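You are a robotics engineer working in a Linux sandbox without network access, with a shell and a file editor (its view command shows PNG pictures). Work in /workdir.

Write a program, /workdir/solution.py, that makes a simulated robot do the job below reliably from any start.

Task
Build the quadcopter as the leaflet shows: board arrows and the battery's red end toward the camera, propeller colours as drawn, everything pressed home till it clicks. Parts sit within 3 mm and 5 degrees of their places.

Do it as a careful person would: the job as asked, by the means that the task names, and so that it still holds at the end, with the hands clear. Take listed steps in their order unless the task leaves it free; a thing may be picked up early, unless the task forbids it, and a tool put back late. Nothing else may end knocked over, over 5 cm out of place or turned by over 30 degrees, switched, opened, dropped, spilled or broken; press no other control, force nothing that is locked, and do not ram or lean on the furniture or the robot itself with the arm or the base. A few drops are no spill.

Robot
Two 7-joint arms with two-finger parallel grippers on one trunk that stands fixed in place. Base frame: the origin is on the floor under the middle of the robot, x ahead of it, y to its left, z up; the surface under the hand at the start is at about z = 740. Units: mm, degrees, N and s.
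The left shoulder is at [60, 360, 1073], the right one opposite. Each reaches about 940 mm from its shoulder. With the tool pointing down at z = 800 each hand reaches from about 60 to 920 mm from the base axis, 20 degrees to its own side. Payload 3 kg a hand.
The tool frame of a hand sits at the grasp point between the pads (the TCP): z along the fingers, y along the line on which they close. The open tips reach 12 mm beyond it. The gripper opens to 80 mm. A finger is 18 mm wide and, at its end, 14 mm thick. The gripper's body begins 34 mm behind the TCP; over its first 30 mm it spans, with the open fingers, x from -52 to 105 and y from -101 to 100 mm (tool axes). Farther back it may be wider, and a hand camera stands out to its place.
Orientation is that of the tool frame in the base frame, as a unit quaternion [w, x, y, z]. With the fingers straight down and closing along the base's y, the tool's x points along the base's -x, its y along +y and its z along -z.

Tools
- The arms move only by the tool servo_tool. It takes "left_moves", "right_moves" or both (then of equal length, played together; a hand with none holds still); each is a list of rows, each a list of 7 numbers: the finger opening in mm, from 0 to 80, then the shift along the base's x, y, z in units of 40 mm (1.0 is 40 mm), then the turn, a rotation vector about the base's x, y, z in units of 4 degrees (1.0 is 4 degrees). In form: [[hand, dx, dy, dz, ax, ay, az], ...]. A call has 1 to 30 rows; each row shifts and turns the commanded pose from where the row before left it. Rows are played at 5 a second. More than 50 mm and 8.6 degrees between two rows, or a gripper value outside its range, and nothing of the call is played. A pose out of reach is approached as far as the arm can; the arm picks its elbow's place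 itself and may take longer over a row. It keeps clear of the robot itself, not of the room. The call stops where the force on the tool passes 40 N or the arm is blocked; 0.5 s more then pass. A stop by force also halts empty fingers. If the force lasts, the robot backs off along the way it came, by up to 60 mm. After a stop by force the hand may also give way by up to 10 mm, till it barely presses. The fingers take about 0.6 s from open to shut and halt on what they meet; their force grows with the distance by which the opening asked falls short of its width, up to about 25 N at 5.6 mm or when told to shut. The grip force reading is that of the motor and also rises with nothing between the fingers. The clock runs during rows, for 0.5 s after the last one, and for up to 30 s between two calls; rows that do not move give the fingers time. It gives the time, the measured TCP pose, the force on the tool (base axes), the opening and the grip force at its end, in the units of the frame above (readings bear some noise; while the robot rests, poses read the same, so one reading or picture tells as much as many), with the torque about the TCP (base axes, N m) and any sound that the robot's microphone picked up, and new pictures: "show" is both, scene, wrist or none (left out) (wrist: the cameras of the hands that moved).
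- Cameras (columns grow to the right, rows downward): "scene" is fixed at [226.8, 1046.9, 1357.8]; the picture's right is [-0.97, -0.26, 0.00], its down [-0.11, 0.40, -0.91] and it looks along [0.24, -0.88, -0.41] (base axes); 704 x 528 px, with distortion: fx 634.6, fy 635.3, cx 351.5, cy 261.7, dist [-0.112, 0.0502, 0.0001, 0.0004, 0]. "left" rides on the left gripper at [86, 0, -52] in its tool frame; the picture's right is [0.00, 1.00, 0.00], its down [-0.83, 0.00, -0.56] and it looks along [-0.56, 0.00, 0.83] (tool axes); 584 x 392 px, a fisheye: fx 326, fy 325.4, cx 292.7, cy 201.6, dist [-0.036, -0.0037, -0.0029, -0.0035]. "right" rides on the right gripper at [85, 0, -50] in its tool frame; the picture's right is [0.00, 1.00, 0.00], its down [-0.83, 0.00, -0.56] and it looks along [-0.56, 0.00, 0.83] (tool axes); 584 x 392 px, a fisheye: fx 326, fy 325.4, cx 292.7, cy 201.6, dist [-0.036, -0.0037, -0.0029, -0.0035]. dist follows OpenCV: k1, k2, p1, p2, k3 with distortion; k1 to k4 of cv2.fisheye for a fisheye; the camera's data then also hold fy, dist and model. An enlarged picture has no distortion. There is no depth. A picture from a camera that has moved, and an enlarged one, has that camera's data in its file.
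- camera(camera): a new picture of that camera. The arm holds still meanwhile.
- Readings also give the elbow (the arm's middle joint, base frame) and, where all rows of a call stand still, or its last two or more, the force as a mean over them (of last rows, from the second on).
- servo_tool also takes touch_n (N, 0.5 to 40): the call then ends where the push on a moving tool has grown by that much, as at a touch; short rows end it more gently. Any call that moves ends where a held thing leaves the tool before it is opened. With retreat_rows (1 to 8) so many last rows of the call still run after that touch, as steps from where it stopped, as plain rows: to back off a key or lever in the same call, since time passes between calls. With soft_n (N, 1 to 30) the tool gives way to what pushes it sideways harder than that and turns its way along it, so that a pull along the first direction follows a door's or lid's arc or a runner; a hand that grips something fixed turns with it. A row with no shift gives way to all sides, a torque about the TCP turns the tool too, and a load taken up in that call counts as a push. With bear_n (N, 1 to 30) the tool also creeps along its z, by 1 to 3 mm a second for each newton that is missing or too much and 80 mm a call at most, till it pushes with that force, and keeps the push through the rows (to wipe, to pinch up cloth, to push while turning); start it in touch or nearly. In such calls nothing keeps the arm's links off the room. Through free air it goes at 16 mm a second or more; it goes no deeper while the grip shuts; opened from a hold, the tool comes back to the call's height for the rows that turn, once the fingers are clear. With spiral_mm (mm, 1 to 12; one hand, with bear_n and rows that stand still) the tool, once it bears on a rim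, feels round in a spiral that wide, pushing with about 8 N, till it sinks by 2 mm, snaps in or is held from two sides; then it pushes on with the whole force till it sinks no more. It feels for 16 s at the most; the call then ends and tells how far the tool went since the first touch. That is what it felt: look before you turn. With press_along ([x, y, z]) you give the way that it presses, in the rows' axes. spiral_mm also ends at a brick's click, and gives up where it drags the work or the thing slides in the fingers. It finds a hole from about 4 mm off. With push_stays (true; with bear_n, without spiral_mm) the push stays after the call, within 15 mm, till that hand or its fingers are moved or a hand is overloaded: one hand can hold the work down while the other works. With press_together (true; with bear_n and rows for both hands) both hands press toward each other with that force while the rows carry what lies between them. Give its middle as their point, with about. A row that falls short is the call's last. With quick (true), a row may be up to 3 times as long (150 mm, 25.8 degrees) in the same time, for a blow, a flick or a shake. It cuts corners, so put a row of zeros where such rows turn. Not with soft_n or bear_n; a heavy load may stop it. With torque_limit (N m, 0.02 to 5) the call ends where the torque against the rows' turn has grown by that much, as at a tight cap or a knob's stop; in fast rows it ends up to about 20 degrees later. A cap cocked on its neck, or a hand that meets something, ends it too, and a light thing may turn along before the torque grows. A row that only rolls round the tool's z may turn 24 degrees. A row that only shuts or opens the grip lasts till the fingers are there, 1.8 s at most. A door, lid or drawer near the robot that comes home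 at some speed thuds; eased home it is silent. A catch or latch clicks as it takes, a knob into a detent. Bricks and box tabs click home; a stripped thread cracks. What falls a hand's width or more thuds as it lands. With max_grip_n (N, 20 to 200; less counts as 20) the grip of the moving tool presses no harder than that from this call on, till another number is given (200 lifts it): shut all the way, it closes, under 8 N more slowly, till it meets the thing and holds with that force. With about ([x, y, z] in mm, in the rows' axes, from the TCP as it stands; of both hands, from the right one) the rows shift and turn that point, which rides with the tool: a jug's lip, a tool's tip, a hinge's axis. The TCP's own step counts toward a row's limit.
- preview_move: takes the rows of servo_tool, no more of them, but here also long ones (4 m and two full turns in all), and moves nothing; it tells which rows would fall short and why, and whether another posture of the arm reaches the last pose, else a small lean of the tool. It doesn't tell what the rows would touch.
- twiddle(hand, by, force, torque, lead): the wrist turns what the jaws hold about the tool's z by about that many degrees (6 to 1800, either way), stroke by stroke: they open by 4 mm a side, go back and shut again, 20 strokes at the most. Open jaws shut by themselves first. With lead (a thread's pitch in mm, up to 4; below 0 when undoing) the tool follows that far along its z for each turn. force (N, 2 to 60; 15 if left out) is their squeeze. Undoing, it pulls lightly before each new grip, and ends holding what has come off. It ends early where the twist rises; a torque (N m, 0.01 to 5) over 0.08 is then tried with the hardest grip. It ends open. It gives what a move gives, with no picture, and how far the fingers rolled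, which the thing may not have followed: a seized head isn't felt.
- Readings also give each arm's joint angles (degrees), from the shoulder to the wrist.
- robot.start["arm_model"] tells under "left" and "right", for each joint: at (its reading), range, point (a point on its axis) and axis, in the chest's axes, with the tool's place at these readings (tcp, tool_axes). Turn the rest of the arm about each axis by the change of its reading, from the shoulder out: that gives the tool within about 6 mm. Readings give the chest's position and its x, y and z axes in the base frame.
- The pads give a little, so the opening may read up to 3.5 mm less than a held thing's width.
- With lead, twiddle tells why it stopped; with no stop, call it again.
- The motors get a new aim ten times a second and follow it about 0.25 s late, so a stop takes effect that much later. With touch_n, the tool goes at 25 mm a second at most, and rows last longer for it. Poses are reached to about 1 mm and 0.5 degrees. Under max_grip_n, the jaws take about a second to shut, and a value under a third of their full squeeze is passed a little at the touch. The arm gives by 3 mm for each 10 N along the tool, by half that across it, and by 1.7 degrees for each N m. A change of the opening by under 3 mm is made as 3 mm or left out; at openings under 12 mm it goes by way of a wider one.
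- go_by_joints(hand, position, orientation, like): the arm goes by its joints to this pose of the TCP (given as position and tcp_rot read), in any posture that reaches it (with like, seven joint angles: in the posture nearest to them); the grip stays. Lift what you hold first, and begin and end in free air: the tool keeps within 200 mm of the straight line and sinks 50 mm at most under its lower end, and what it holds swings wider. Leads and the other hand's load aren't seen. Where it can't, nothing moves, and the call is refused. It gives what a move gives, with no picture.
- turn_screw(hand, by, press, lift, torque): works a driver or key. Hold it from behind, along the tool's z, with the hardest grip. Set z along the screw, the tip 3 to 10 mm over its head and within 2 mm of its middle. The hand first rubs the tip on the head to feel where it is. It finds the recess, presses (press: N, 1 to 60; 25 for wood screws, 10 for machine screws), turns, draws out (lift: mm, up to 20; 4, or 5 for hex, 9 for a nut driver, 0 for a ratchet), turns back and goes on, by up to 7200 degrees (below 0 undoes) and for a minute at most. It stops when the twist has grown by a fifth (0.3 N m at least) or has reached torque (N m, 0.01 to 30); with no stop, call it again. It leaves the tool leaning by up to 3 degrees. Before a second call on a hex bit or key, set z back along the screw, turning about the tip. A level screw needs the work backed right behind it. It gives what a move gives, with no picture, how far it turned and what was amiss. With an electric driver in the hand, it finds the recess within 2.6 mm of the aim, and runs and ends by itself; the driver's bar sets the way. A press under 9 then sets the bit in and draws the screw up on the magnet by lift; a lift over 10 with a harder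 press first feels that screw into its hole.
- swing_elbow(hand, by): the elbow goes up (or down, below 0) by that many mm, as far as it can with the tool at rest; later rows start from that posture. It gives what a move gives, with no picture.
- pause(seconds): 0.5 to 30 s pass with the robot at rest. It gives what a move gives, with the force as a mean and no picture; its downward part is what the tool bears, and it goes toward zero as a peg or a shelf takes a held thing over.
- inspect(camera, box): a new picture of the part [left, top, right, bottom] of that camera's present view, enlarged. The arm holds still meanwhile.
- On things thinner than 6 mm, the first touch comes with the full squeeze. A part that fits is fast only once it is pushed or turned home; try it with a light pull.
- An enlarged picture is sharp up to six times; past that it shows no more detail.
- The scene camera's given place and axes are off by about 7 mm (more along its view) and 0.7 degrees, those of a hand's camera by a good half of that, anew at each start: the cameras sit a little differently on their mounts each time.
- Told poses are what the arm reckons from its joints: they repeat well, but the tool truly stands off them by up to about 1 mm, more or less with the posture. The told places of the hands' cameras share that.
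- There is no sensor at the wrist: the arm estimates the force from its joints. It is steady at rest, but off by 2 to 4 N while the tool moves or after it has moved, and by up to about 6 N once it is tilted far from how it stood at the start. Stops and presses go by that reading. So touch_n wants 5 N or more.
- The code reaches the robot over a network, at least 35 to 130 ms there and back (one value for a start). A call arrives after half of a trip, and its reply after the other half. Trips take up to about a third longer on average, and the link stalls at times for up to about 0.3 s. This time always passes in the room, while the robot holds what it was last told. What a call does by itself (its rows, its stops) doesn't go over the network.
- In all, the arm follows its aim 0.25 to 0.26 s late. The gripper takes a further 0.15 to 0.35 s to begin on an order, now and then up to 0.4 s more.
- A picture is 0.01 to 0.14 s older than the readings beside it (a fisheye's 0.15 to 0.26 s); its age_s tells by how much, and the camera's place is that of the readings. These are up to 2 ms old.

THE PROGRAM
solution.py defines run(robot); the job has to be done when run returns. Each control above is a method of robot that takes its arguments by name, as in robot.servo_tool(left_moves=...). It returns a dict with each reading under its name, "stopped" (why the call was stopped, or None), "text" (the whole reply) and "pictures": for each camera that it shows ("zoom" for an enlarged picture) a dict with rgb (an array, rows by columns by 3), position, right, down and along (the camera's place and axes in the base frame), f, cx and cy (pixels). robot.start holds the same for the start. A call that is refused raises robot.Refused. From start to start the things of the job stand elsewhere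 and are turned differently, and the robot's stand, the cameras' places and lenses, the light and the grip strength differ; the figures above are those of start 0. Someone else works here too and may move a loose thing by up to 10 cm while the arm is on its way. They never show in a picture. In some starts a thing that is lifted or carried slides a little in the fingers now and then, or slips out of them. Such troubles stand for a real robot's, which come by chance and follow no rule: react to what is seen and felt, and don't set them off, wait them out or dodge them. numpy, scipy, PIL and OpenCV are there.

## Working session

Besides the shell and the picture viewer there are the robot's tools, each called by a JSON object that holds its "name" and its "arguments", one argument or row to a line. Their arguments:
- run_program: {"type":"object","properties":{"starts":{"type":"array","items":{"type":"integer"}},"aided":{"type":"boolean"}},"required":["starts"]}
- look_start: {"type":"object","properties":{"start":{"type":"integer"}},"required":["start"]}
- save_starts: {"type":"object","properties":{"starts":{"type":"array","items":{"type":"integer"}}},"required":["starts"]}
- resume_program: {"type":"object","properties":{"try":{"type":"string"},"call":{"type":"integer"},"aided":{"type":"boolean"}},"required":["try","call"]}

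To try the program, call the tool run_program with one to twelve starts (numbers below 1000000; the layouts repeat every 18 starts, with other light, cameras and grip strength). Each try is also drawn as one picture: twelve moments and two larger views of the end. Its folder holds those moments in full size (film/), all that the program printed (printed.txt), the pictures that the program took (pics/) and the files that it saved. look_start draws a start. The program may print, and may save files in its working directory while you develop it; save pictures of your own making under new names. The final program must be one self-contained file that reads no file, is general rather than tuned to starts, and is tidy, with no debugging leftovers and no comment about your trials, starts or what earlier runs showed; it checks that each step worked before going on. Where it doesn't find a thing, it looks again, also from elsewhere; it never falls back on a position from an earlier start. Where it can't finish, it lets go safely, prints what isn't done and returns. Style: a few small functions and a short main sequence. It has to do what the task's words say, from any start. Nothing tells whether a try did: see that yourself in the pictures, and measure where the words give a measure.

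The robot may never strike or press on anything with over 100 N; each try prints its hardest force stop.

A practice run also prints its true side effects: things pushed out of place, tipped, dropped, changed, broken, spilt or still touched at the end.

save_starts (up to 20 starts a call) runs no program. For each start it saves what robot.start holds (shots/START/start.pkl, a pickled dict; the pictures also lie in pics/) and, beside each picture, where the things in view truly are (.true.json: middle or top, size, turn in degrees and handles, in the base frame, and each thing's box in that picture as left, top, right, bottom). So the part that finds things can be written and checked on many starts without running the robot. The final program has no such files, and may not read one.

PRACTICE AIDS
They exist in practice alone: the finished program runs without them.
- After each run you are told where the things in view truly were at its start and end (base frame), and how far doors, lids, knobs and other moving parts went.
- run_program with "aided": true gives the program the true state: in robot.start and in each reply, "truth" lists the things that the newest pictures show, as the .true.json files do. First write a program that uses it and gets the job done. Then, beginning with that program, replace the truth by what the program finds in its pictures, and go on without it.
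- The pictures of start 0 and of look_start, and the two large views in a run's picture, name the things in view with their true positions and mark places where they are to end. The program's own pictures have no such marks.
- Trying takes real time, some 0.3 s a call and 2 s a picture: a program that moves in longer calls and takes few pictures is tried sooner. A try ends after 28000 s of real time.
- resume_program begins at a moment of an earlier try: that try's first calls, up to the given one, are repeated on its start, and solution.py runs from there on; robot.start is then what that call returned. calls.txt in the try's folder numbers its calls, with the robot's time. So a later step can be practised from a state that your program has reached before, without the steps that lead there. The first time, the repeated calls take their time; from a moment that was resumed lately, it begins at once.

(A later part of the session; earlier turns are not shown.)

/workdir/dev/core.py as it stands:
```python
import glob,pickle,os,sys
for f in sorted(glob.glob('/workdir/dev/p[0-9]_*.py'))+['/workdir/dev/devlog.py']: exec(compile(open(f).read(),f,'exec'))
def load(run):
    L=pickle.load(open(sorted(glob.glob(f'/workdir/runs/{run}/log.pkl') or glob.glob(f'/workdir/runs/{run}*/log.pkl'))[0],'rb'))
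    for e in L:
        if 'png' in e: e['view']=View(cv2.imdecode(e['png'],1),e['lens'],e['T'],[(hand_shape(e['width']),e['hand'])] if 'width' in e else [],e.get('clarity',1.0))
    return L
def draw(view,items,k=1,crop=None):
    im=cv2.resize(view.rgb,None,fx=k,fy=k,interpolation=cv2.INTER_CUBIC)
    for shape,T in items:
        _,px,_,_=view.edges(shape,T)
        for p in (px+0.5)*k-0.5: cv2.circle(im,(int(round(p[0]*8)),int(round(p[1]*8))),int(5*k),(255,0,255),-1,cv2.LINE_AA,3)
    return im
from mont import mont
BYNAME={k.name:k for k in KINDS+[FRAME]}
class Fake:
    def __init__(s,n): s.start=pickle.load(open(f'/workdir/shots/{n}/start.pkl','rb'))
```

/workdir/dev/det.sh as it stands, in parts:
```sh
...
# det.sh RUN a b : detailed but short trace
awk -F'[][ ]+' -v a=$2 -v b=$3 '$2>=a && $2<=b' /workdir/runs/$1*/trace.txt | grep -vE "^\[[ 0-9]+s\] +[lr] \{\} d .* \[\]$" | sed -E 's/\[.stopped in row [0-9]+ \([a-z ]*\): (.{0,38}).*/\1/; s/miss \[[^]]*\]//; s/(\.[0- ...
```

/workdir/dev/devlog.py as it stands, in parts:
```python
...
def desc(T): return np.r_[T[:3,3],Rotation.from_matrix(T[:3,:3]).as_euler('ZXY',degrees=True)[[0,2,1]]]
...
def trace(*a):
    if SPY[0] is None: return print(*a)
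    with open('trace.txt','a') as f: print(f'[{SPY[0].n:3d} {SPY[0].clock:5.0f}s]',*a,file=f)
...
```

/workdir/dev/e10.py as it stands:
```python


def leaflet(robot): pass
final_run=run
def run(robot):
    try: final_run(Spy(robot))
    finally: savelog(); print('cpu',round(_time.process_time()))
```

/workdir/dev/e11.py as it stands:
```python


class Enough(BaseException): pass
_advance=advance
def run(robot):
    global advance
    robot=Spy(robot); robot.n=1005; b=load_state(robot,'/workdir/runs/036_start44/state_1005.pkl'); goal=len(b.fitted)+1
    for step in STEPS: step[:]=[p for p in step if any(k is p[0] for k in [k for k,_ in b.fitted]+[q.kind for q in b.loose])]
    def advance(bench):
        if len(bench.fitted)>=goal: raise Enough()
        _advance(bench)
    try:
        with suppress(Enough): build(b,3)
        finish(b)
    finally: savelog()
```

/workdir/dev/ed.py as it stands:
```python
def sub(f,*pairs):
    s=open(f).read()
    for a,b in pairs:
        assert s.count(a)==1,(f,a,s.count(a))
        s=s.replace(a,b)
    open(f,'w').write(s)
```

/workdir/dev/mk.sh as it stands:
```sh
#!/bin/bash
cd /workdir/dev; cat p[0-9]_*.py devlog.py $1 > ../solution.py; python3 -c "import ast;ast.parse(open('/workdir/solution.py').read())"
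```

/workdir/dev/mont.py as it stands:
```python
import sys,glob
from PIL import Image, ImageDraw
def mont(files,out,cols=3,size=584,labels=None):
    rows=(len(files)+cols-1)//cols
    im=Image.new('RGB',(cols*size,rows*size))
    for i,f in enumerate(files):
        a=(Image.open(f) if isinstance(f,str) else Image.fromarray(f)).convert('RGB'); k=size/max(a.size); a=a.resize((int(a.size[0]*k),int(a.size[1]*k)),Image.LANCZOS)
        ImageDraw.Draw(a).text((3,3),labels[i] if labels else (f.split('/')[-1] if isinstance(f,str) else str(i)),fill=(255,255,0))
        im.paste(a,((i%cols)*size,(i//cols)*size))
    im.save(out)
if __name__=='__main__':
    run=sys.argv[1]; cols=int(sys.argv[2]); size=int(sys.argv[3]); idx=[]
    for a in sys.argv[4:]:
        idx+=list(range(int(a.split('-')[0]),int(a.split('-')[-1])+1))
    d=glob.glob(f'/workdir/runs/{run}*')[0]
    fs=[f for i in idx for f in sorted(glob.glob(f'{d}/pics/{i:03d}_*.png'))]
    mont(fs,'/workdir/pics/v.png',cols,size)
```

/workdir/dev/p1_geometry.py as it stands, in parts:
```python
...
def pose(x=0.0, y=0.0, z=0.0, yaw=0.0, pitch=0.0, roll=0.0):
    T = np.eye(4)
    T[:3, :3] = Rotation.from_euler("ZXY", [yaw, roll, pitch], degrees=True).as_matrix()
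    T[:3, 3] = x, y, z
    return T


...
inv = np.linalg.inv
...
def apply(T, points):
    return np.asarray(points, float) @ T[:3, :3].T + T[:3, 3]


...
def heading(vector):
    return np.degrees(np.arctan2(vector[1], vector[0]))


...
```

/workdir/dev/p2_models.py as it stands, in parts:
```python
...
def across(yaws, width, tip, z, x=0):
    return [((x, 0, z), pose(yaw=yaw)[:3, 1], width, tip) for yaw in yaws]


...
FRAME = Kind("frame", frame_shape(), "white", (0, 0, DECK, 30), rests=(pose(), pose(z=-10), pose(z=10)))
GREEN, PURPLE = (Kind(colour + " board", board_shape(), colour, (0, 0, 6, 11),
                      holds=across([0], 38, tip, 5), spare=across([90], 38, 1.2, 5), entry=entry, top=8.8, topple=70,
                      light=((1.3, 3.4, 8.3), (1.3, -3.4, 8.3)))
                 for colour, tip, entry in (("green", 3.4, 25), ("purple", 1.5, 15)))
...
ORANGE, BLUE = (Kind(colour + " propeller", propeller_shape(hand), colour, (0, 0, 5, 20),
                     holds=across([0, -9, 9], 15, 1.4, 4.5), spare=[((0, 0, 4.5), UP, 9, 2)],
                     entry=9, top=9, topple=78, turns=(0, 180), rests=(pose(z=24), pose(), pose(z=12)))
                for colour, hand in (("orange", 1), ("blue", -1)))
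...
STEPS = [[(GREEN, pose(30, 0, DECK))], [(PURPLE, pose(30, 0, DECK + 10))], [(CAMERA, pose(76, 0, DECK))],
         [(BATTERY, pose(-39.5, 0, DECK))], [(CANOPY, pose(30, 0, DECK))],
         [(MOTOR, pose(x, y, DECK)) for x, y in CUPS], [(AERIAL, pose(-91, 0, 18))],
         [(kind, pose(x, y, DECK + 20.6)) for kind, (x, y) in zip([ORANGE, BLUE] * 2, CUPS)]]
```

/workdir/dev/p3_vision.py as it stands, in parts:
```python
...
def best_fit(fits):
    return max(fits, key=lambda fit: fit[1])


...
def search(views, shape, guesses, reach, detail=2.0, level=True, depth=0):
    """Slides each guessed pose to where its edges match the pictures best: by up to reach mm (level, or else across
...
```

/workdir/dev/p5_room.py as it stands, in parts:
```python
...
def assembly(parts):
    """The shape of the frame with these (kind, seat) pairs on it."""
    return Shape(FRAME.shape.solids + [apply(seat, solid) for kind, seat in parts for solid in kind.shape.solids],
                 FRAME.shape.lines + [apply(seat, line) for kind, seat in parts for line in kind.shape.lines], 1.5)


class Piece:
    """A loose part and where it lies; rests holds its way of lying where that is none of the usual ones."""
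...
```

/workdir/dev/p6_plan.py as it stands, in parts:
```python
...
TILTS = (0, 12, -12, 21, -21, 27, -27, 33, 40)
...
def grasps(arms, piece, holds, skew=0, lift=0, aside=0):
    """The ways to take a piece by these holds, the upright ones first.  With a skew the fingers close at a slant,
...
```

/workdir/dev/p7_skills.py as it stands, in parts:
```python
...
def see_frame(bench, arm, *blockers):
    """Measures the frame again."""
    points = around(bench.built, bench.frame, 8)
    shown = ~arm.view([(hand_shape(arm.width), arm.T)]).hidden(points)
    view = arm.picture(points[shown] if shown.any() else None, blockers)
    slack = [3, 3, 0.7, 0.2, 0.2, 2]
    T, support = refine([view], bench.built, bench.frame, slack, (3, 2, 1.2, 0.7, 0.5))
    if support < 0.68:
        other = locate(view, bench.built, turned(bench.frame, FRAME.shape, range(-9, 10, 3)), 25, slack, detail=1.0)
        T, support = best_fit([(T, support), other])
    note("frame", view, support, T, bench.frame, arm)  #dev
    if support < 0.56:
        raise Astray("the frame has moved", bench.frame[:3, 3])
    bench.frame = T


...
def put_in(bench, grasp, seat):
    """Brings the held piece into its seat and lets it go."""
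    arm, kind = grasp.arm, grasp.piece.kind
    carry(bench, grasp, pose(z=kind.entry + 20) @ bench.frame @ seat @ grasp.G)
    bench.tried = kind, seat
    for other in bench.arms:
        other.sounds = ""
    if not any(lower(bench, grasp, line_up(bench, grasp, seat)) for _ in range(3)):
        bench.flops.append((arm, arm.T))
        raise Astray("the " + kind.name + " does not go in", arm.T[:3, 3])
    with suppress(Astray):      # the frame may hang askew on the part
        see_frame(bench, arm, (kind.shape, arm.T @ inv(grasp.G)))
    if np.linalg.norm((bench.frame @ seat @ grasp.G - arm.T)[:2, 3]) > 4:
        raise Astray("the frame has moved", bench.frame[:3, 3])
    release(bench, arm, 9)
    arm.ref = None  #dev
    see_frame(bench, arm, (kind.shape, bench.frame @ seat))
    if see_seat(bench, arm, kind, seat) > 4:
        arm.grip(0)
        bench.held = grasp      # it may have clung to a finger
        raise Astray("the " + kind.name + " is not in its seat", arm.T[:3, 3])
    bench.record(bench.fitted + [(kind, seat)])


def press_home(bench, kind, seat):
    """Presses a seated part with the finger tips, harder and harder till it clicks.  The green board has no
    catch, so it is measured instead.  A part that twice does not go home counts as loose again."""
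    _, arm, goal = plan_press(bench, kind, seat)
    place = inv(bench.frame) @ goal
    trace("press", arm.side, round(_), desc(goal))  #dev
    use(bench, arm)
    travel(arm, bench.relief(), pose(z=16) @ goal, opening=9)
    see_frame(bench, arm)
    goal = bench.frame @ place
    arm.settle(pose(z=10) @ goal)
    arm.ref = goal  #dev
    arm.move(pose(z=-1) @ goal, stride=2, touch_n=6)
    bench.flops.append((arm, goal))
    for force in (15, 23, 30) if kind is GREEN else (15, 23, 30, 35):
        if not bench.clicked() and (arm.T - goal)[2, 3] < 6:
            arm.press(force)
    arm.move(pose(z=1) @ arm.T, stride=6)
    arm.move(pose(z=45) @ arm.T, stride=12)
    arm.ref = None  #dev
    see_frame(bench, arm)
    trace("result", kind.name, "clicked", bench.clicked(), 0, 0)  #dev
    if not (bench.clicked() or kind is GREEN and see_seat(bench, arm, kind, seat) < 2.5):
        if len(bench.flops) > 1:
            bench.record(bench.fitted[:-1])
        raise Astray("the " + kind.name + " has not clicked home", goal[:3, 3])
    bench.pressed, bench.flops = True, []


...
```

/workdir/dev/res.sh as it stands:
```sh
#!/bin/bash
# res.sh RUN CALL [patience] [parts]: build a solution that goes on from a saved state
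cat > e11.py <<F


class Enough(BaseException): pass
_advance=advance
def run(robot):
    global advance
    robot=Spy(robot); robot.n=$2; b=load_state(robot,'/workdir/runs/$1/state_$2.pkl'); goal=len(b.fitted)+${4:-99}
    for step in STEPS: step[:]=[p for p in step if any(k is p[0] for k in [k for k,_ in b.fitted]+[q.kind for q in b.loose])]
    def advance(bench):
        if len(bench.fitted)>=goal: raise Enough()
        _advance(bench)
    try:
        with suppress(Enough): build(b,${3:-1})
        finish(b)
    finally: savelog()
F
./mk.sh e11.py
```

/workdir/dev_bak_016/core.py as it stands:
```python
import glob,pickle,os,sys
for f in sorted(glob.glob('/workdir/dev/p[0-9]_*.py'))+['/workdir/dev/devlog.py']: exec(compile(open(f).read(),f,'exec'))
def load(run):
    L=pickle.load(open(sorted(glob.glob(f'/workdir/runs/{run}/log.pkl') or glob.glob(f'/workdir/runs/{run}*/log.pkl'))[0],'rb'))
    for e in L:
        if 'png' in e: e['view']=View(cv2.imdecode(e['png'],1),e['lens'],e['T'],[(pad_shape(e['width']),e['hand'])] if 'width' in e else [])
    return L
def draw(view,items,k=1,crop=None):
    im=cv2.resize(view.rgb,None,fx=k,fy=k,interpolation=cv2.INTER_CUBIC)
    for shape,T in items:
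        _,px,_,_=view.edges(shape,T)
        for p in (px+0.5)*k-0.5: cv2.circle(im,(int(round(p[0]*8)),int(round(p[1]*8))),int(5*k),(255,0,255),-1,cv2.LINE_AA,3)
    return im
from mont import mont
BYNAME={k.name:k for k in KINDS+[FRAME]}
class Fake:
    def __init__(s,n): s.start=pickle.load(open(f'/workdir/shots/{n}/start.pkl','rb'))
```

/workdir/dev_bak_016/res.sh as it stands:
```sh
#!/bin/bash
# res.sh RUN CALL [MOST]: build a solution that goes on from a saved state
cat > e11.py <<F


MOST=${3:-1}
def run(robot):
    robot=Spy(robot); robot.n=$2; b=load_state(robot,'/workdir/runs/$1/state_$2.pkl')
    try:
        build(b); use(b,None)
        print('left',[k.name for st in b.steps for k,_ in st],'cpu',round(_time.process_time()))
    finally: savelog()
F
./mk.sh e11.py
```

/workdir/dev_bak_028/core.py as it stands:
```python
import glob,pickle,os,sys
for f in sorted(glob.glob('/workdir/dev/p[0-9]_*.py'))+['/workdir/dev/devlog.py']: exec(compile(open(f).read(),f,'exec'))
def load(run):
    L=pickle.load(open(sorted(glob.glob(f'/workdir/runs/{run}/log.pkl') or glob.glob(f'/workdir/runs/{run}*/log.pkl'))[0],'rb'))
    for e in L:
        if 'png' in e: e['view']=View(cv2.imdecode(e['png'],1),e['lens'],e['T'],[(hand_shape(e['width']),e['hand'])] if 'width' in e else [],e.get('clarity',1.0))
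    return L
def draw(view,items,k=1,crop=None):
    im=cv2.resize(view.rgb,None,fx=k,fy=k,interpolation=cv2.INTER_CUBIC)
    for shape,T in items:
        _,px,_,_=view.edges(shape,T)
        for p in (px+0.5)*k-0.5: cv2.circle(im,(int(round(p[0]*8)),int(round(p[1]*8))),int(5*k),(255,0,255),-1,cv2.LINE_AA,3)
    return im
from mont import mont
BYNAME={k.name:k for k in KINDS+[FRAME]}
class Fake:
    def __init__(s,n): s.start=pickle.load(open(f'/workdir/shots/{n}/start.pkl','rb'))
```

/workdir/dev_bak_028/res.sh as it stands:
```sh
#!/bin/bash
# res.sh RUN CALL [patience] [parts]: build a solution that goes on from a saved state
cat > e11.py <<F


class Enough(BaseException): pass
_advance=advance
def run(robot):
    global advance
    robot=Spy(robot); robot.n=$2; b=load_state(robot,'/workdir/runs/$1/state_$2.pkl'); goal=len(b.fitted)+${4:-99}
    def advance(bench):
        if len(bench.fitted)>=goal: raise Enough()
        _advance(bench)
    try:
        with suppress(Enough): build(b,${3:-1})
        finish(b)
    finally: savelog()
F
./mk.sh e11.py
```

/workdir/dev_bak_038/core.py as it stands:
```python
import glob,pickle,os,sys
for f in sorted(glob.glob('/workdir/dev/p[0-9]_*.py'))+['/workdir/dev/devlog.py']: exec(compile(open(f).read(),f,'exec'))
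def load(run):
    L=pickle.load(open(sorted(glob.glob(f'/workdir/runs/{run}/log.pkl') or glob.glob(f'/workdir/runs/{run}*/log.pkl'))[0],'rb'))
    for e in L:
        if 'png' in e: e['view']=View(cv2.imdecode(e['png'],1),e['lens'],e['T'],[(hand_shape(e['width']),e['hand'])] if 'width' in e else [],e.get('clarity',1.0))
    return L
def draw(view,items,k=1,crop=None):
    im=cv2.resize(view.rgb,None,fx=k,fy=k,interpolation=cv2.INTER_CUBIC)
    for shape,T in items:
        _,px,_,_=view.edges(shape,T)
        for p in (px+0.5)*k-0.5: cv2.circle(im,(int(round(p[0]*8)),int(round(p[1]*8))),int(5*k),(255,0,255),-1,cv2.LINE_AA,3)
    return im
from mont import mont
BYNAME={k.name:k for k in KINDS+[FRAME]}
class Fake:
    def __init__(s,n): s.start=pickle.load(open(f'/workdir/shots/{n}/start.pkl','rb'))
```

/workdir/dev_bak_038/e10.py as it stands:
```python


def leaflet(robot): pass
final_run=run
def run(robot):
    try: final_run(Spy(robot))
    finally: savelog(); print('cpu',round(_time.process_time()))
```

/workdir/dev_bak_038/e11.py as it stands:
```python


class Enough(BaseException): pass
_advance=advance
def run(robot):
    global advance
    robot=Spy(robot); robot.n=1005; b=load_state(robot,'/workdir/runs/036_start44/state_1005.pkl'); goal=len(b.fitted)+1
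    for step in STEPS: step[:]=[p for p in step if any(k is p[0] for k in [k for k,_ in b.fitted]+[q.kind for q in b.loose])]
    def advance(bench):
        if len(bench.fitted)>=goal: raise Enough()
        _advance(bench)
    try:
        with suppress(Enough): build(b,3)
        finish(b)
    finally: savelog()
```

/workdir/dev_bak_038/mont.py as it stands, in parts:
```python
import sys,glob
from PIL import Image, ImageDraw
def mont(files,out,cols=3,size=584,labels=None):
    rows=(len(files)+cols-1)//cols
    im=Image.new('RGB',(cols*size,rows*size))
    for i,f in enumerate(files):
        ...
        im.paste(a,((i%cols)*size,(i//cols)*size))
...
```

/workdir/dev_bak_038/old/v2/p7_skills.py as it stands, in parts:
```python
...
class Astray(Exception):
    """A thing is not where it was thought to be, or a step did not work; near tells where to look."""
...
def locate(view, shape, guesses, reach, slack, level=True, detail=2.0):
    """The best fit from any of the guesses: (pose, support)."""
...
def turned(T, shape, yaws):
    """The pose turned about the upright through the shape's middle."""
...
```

View /workdir/pics/v.png

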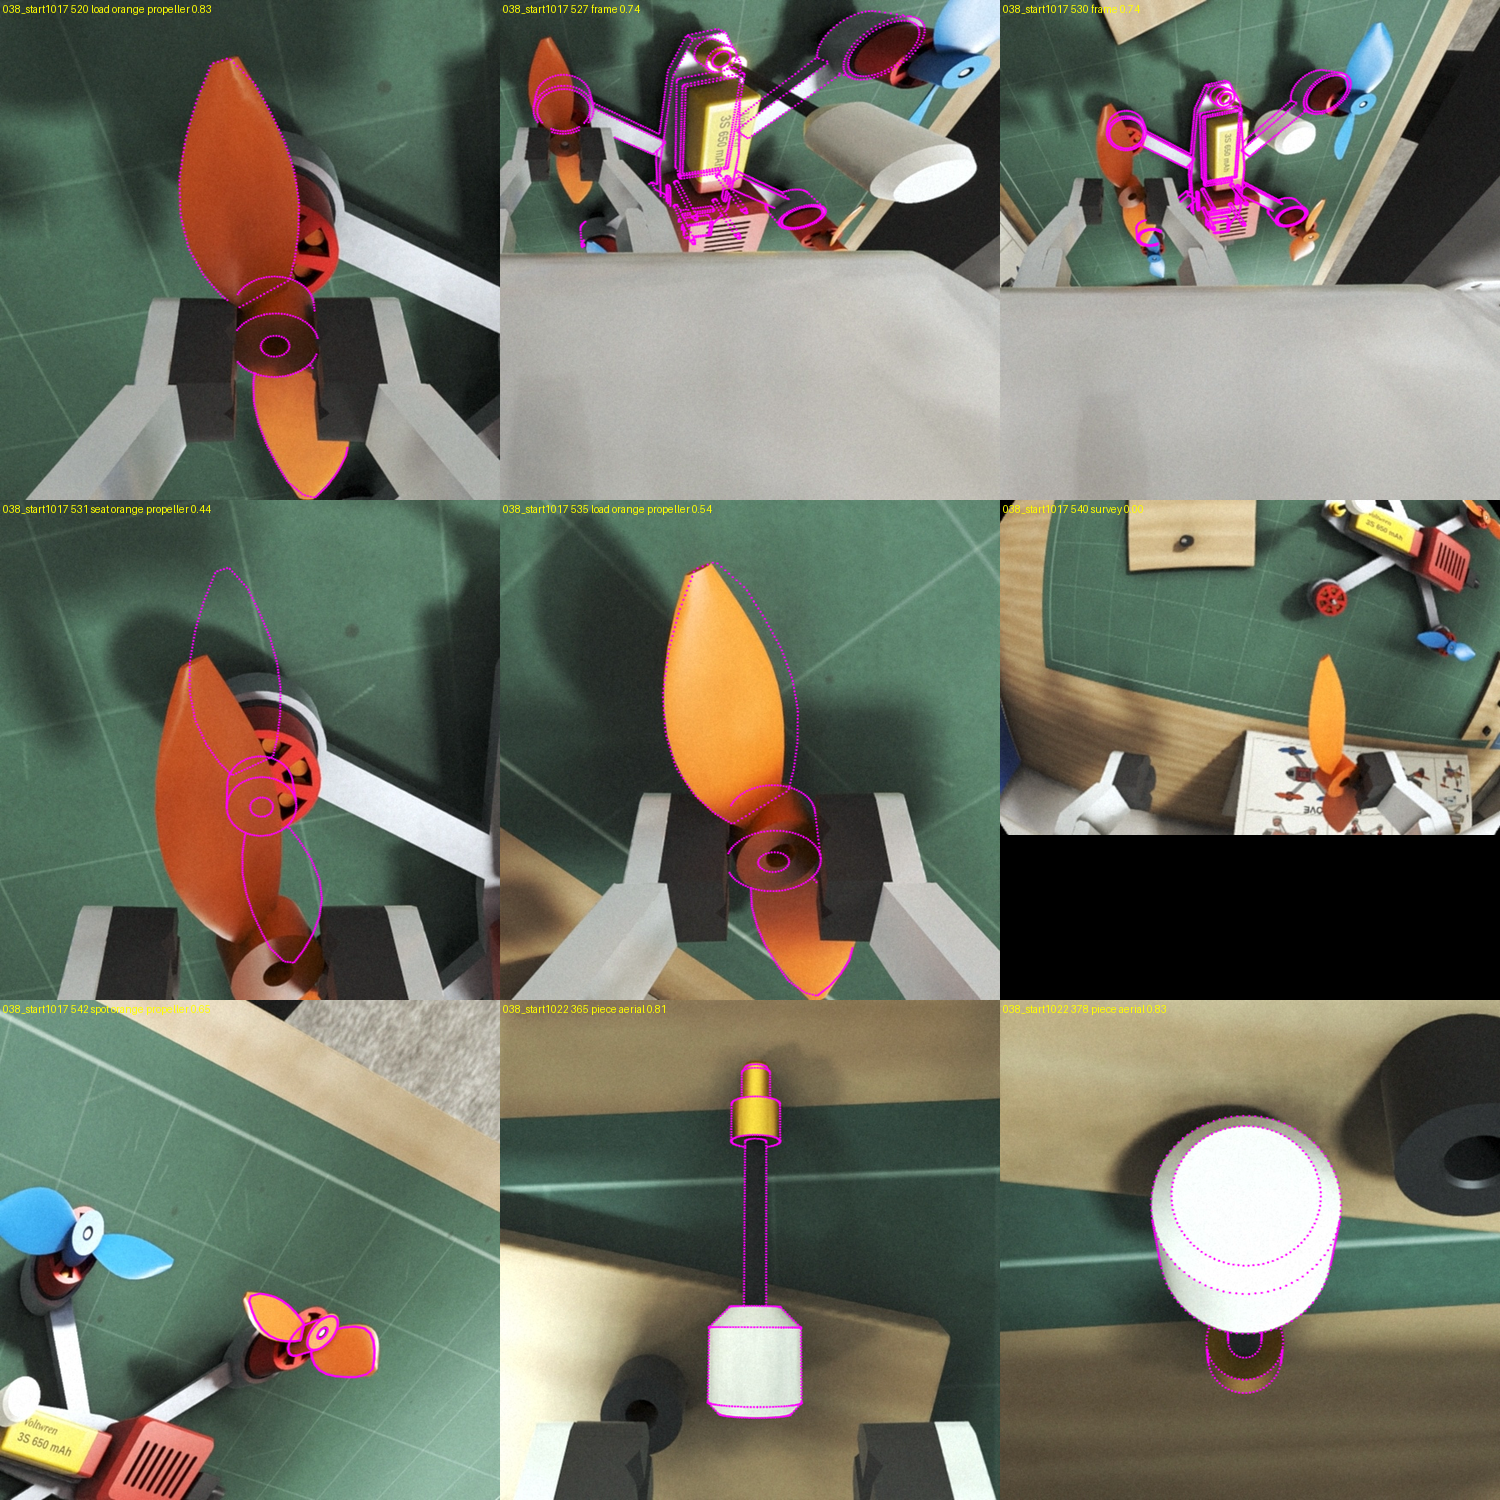

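```bash
cd /workdir/dev; grep -H "not in its seat" /workdir/runs/*/trace.txt | sed 's#/workdir/runs/##; s#/trace.txt##' | cut -c1-110; cat > t10.py <<'E'
from core import *
rows=[]
for r in sorted(glob.glob('/workdir/runs/0[1-3]*/log.pkl')):
    try: L=pickle.load(open(r,'rb'))
    except Exception: continue
    last=None
    for e in L:
        t=e.get('tag','')
        if t.startswith('load') and 'prop' in t and 'hand' in e: last=e
        if t.startswith('seat') and 'prop' in t and last is not None and e['n']-last['n']<25:
            G=inv(last['fit'])@last['hand']; y=G[:3,1]; yaw=(heading(y)+90+90)%180-90
            hand=1 if 'orange' in t else -1
            d=desc(G); rows.append((r.split('/')[-2],e['n'],round(yaw*hand,1),round(d[4]),round(d[2],1),round(np.hypot(*d[:2]),1),last['width'],round(e['support'],2))); last=None
print(len(rows))
for r in rows:
    if r[-1]<0.66: print(r)
A=np.array([r[2:] for r in rows])
print(np.histogram(A[:,0],np.arange(-18,19,3)))
print(np.histogram(A[:,1],[-35,-24,-16,-6,6,16,24,30,45]))
E
python3 t10.py
```

```text
017_start7:[298   430s] TROUBLE the motor is not in its seat [512.85  58.26]
017_start7:[370   537s] TROUBLE the motor is not in its seat [659.25  21.87]
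017_start8:[332   473s] TROUBLE the motor is not in its seat [529.18 120.48]
024_start24:[474   837s] TROUBLE the blue propeller is not in its seat [463.84 -62.04]
038_start1017:[532   846s] TROUBLE the orange propeller is not in its seat [ 584.6 -158.5]
124
('024_start24', 474, np.float64(-8.2), -1, np.float64(13.3), np.float64(1.7), 13.9, np.float64(0.24))
('038_start1017', 531, np.float64(-13.0), 9, np.float64(15.0), np.float64(1.5), 13.7, np.float64(0.44))
(array([ 0,  1, 36, 45,  1,  5,  8,  1,  5, 22,  0,  0]), array([-18, -15, -12,  -9,  -6,  -3,   0,   3,   6,   9,  12,  15,  18]))
(array([ 1,  0, 17, 58, 46,  1,  0,  1]), array([-35, -24, -16,  -6,   6,  16,  24,  30,  45]))
```

```bash
cd /workdir/dev; cat > t10.py <<'E'
from core import *
p=Piece(ORANGE,pose())
pts=ORANGE.shape.points; pts=pts[np.hypot(*pts[:,:2].T)>7.6]
for yaw in (-9,-4,0,4,6,9,12,15,20):
    out=[]
    for g in list(grasps([None],p,across([yaw],15,1.4,4.5)))[::2]:
        q=apply(inv(g.G),pts); half=np.interp(q[:,2],[-12,-9,6],[6.5,9,9])
        ins=(q[:,2]>-12)&(np.abs(q[:,0])<half)
        out.append(7.5-np.abs(q[ins,1]).max() if ins.any() else 9)
    print(yaw,np.round(out,1))
print(TILTS)
E
python3 t10.py
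```

```text
-9 [0.7 0.1 0.1 0.4 0.4 9.  9.  9.  9. ]
-4 [1.8 1.2 1.2 1.5 1.5 9.  9.  9.  9. ]
0 [2.4 2.2 2.2 2.4 2.4 9.  9.  9.  9. ]
4 [3.3 3.  3.  3.  3.  9.  9.  9.  9. ]
6 [3.1 3.4 3.4 3.4 3.4 9.  9.  9.  9. ]
9 [2.1 3.9 3.9 4.  4.  9.  9.  9.  9. ]
12 [1.2 4.5 4.5 4.5 4.5 9.  9.  9.  9. ]
15 [0.9 5.  5.  5.  5.  9.  9.  9.  9. ]
20 [-0.6  3.7  3.7  9.   9.   9.   9.   9.   9. ]
(0, 12, -12, 21, -21, 27, -27, 33, 40)
```

```bash
cd /workdir/dev; python3 - <<'E'
from ed import sub
sub('p2_models.py',("holds=across([0, -9, 9], 15, 1.4, 4.5)","holds=across(hand * np.array([4, -2, 10]), 15, 1.4, 4.5)"))
sub('p7_skills.py',("""        other = locate(view, bench.built, turned(bench.frame, FRAME.shape, range(-9, 10, 3)), 25, slack, detail=1.0)
        T, support = best_fit([(T, support), other])
""","""        guesses = turned(bench.frame, FRAME.shape, range(-9, 10, 3))
        T, support = best_fit([(T, support), locate(view, bench.built, guesses, 25, slack, True, 1.0),
                               locate(view, bench.built, guesses, 5, slack, False, 1.0)])
"""),
("""    bench.tried = kind, seat
    for other""","""    bench.tried = kind, seat
    bench.flops.append((arm, arm.T))      # stands unless all goes well
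    for other"""),
("""        bench.flops.append((arm, arm.T))
        raise Astray("the " + kind.name + " does not go in\"""","""        raise Astray("the " + kind.name + " does not go in\""""))
E
cat > t10.py <<'E'
from core import *
L=load('038_start1015')
fitted=[p for s in STEPS[:6] for p in s]
built=assembly(fitted); slack=[3,3,.7,.2,.2,2]
for e in L:
    if e.get('n',0)>390 and e['tag']=='frame' and e['n']<520:
        v=e['view']; start=e['start']
        T,s=locate(v,built,turned(start,FRAME.shape,range(-9,10,3)),5,slack,False,1.0); print(e['n'],round(e['support'],2),round(s,2),desc(T))
E
python3 t10.py; ls /workdir/runs/038_start1015/state_*
```

```text
396 0.46 0.68 [602.03 119.38 742.02 166.3   -0.52  -0.18]
417 0.47 0.68 [601.52 119.03 742.39 166.29  -0.54  -0.31]
440 0.46 0.68 [602.03 119.38 742.19 166.25  -0.49  -0.18]
461 0.46 0.74 [602.   119.38 742.02 166.19  -0.43  -0.16]
482 0.49 0.73 [602.02 119.61 742.23 166.21  -0.45  -0.19]
503 0.44 0.72 [601.99 119.43 742.27 166.22  -0.46  -0.15]
/workdir/runs/038_start1015/state_104.pkl
/workdir/runs/038_start1015/state_132.pkl
/workdir/runs/038_start1015/state_166.pkl
/workdir/runs/038_start1015/state_202.pkl
/workdir/runs/038_start1015/state_240.pkl
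/workdir/runs/038_start1015/state_270.pkl
/workdir/runs/038_start1015/state_304.pkl
/workdir/runs/038_start1015/state_336.pkl
/workdir/runs/038_start1015/state_365.pkl
/workdir/runs/038_start1015/state_379.pkl
/workdir/runs/038_start1015/state_406.pkl
/workdir/runs/038_start1015/state_427.pkl
/workdir/runs/038_start1015/state_450.pkl
/workdir/runs/038_start1015/state_471.pkl
/workdir/runs/038_start1015/state_492.pkl
/workdir/runs/038_start1015/state_513.pkl
/workdir/runs/038_start1015/state_534.pkl
/workdir/runs/038_start1015/state_555.pkl
/workdir/runs/038_start1015/state_576.pkl
/workdir/runs/038_start1015/state_599.pkl
/workdir/runs/038_start1015/state_622.pkl
/workdir/runs/038_start1015/state_643.pkl
/workdir/runs/038_start1015/state_664.pkl
/workdir/runs/038_start1015/state_68.pkl
/workdir/runs/038_start1015/state_687.pkl
/workdir/runs/038_start1015/state_708.pkl
/workdir/runs/038_start1015/state_732.pkl
/workdir/runs/038_start1015/state_761.pkl
/workdir/runs/038_start1015/state_782.pkl
/workdir/runs/038_start1015/state_805.pkl
/workdir/runs/038_start1015/state_826.pkl
```

```bash
cd /workdir/dev; ./res.sh 038_start1015 379 6
```

```text
(no output)
```

{"name": "resume_program", "arguments": {
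  "try": "038_start1015",
  "call": 379
}}

```text
start 1015: the program ran to its end; ended at 911 s after 175 calls; force stops 1, the hardest at 40 N; side effects: none; picture: runs/039_start1015/film.png
truly, at the start (base frame, mm): quadcopter frame middle [611.0, 116.0, 760.0], turned 167.0 degrees; green motor board middle [452.0, -18.0, 745.0], turned 57.0 degrees; purple flight board middle [416.0, -89.0, 745.0], turned 112.0 degrees; black camera middle [804.0, -101.0, 751.0], turned 58.0 degrees; yellow flight battery middle [523.0, 303.0, 750.0], turned 169.0 degrees; red canopy middle [599.0, -303.0, 755.0], turned -21.0 degrees; white aerial middle [775.0, 187.0, 747.0], turned -11.0 degrees; quadcopter motor middle [398.0, 118.0, 754.0], turned 39.0 degrees; quadcopter motor middle [391.0, 278.0, 754.0], turned 152.0 degrees; quadcopter motor middle [526.0, -331.0, 754.0], turned -64.0 degrees; quadcopter motor middle [447.0, 283.0, 754.0], turned -134.0 degrees; orange propeller middle [525.0, -104.0, 768.0], turned -85.0 degrees; orange propeller middle [630.0, 375.0, 768.0], turned -108.0 degrees; blue propeller middle [580.0, -103.0, 768.0], turned -86.0 degrees; blue propeller middle [684.0, 363.0, 768.0], turned -105.0 degrees; short peg board middle [553.0, -103.0, 755.0], turned -89.0 degrees
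truly, at the end (base frame, mm): quadcopter frame middle [609.0, 113.0, 760.0], turned 165.0 degrees; green motor board middle [576.0, 121.0, 761.0], turned 165.0 degrees; purple flight board middle [576.0, 121.0, 771.0], turned 165.0 degrees; black camera middle [526.0, 134.0, 767.0], turned 165.0 degrees; yellow flight battery middle [643.0, 103.0, 767.0], turned 165.0 degrees; red canopy middle [576.0, 121.0, 772.0], turned 165.0 degrees; white aerial middle [693.0, 90.0, 793.0], turned -108.0 degrees; quadcopter motor middle [511.0, 53.0, 771.0], turned 28.0 degrees; quadcopter motor middle [553.0, 212.0, 771.0], turned 97.0 degrees; quadcopter motor middle [656.0, 15.0, 771.0], turned -55.0 degrees; quadcopter motor middle [698.0, 174.0, 771.0], turned -162.0 degrees; orange propeller middle [511.0, 53.0, 781.0], turned -14.0 degrees; orange propeller middle [698.0, 174.0, 781.0], turned -74.0 degrees; blue propeller middle [553.0, 212.0, 781.0], turned -15.0 degrees; blue propeller middle [656.0, 15.0, 781.0], turned -75.0 degrees; blue receiver box middle [549.0, 521.0, 748.0], turned 8.0 degrees
The quadcopter is built.
```

```bash
cd /workdir/dev; for r in /workdir/runs/03[5-8]_*; do grep -B3 -A2 "passed its limit" $r/trace.txt | sed -E 's/\[.stopped in row ([0-9]+) \([a-z ]*\): (.{0,38}).*/row \1 \2/; s/  +/ /g' | cut -c1-150 | grep -E "bear_n|limit|passed|result" | tail -n 8; done | head -60
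```

```text
[906 1682s] r {'bear_n': 6} d [ 3.92 -3.92 -0.18] miss [ 4.5 29.86 -0.24] F [0.3 2.2 0.8] w 3.9 row 11 the force on the tool passed its limit
[122 236s] l {'bear_n': 15} d [ 0.38 -0.12 0.55] miss [ 0.39 -0.03 1.55] F [-0.2 1. 16.1] w 9.7 []
[123 238s] l {'bear_n': 23} d [ 0.38 -0.12 0.55] miss [ 2.55 -0.53 8.61] F [-1.5 0.8 24.4] w 9.7 []
[124 240s] l {'bear_n': 30} d [ 0.38 -0.12 0.55] miss [ 3.94 -0.81 13.2 ] F [-1.1 2. 32.4] w 9.7 []
[125 241s] l {} d [0.58 0.28 0.65] miss [ 0.1 0.44 -0.9 ] F [-0.9 0.2 2.1] w 9.7 row 2 the force on the tool passed its limit
[104 164s] l {'bear_n': 15} d [ 0.05 -0.12 0.26] miss [-0.01 -0.13 1.26] F [ 0.4 0.7 15.2] w 9.6 []
[105 166s] l {'bear_n': 23} d [ 0.05 -0.12 0.26] miss [ 1.64 -2.03 8.61] F [ 0.3 1.1 23.8] w 9.6 []
[106 168s] l {'bear_n': 30} d [-0.05 -0.12 0.26] miss [ 2.45 -3.08 13.2 ] F [-0.1 1.3 32.2] w 9.6 []
[107 169s] l {} d [-0.15 0.18 0.36] miss [ 0.05 0.31 -0.9 ] F [-0.3 0.9 0.9] w 9.6 row 2 the force on the tool passed its limit
[ 98 145s] l {'bear_n': 15} d [ 0.25 -1.01 0.98] miss [ 0.48 -0.93 1.98] F [-1. 1.3 16.3] w 9.5 []
[ 99 147s] l {'bear_n': 23} d [ 0.15 -1.01 0.98] miss [ 2.45 -0.53 8.62] F [-0.6 1.6 24.3] w 9.5 []
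[100 149s] l {'bear_n': 30} d [ 0.15 -1.01 0.88] miss [ 3.94 -0.81 13.1 ] F [ 0.7 1.6 29.7] w 9.5 []
[101 150s] l {} d [ 0.05 -0.81 1.08] miss [-0.15 0.17 -0.8 ] F [-0.6 -0.7 1. ] w 9.5 row 2 the force on the tool passed its limit
[822 1615s] r {} d miss [-0.4 -0.01 0.38] F [ 1. 0.2 -1.2] w 29.4 row 1 the force on the tool passed its limit
```

```bash
cd /workdir/dev; python3 - <<'E'
import re,glob,collections
out=[];forces=collections.defaultdict(collections.Counter)
for f in sorted(glob.glob('/workdir/runs/0[1-3]*/trace.txt')):
    seq=[]
    for l in open(f):
        if ' press ' in l: seq=[]
        m=re.search(r"\{'(bear_n|touch_n)': (\d+)\} d \[([^\]]*)\]",l)
        if m: seq.append((int(m[2]),float(m[3].split()[2]),'snap' in l))
        m=re.search(r"result (.*) clicked (\w+)",l)
        if m:
            if m[1]=='green board': out.append((f.split('/')[-2],seq))
            else: forces[m[1]][next((s[0] for s in seq if s[2]),m[2])]+=1
print(len(out))
import numpy as np
D=[[z for F,z,_ in s if F in(6,15,23,30)][-4:] for _,s in out if len(s)>=4 and s[-1][0]==30]
print(np.round(np.diff(D,axis=1).min(0),2),np.round(np.diff(D,axis=1).max(0),2),len(D), any(x[2] for _,s in out for x in s))
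for k,v in forces.items(): print(k,dict(v))
E
```

```text
41
[-0.1 -0.1  0. ] [0. 0. 0.] 4 False
purple board {23: 17, 15: 20}
camera {15: 21, 23: 14, 'True': 2, 'False': 8}
battery {15: 14, 23: 22, 'False': 54}
canopy {23: 32, 'True': 1, 15: 2}
motor {23: 71, 15: 57, 'True': 9}
aerial {15: 22, 23: 10}
blue propeller {23: 36, 15: 27}
orange propeller {23: 36, 15: 27}
```

```bash
cd /workdir/dev; python3 - <<'E'
import re,glob,collections
import numpy as np
for f in sorted(glob.glob('/workdir/runs/0[1-3]*/trace.txt')):
    seq=[]
    for l in open(f):
        if ' press ' in l: seq=[]
        m=re.search(r"\{'(bear_n|touch_n)': (\d+)\} d \[([^\]]*)\]",l)
        if m: seq.append((int(m[2]),float(m[3].split()[2])))
        m=re.search(r"result (.*) clicked (\w+)",l)
        if m and m[1]=='green board': print(f.split('/')[-2][:3],' '.join(f'{F}:{z:.1f}' for F,z in seq),end=' | ')
E
```

```text
013 6:0.5 15:0.4 23:0.4 30:0.4 | 017 6:1.5 15:1.4 23:1.4 30:1.4 | 017 6:0.8 15:0.7 23:0.7 30:0.7 | 017 6:0.7 15:0.6 23:0.6 30:0.6 | 017 6:0.5 15:0.4 23:0.4 30:0.4 | 017 6:0.0 15:-0.2 23:-0.2 30:-0.3 | 020 6:0.6 15:0.6 23:0.5 30:0.5 | 020 6:0.5 15:0.4 23:0.4 30:0.4 | 020 6:0.8 15:0.8 23:0.7 30:0.7 | 020 6:0.7 15:0.6 23:0.6 30:0.5 | 024 6:0.2 15:0.2 23:0.1 30:0.1 | 024 6:1.2 15:1.1 23:1.1 30:1.1 | 024 6:0.5 15:0.4 23:0.4 30:0.4 | 024 6:0.3 15:0.3 23:0.2 30:0.2 | 024 6:0.5 15:0.4 23:0.4 30:0.4 | 026 6:1.3 15:1.2 23:1.2 30:1.2 | 026 6:0.6 15:0.6 23:0.5 30:0.5 | 027 6:0.8 15:0.7 23:0.6 30:0.6 | 027 6:0.3 15:0.2 23:0.2 30:0.2 | 027 6:0.3 15:0.3 23:0.3 30:0.2 | 027 6:0.5 15:0.5 23:0.4 30:0.4 | 027 6:0.7 15:0.6 23:0.6 30:0.6 | 028 6:-0.4 15:-0.4 23:-0.4 30:-0.4 | 028 6:0.3 15:0.3 23:0.2 30:0.2 | 028 6:0.4 15:0.2 23:0.1 30:0.1 | 028 6:0.5 15:0.4 23:0.4 30:0.4 | 028 6:0.8 15:0.5 23:0.5 30:0.5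 | 032 6:1.1 15:1.0 23:1.0 30:0.9 | 036 6:0.6 15:0.6 23:0.6 30:0.5 | 036 6:0.7 15:0.6 23:0.6 30:0.6 | 036 6:0.3 15:0.3 23:0.3 30:0.3 | 038 6:0.3 15:0.3 23:0.3 30:0.2 | 038 6:0.7 15:0.6 23:0.6 30:0.6 | 038 6:0.2 15:0.1 23:0.1 30:0.1 | 038 6:1.1 15:1.0 23:1.0 30:0.9 | 038 6:0.5 15:0.4 23:0.4 30:0.4 | 038 6:0.8 15:0.8 23:0.8 30:0.7 | 038 6:-0.1 15:-0.1 23:-0.1 30:-0.2 | 038 6:0.6 15:0.6 23:0.6 30:0.6 | 038 6:-0.2 15:-0.3 23:-0.3 30:-0.3 | 038 6:0.6 15:0.6 23:0.6 30:0.6 | 
```

```bash
cd /workdir/dev; python3 - <<'E'
from ed import sub
sub('p7_skills.py',("for force in (15, 23, 30) if kind is GREEN else (15, 23, 30, 35):","for force in (15, 23) if kind is GREEN else (15, 23, 30, 35):"))
E
./mk.sh e10.py
```

```text
(no output)
```

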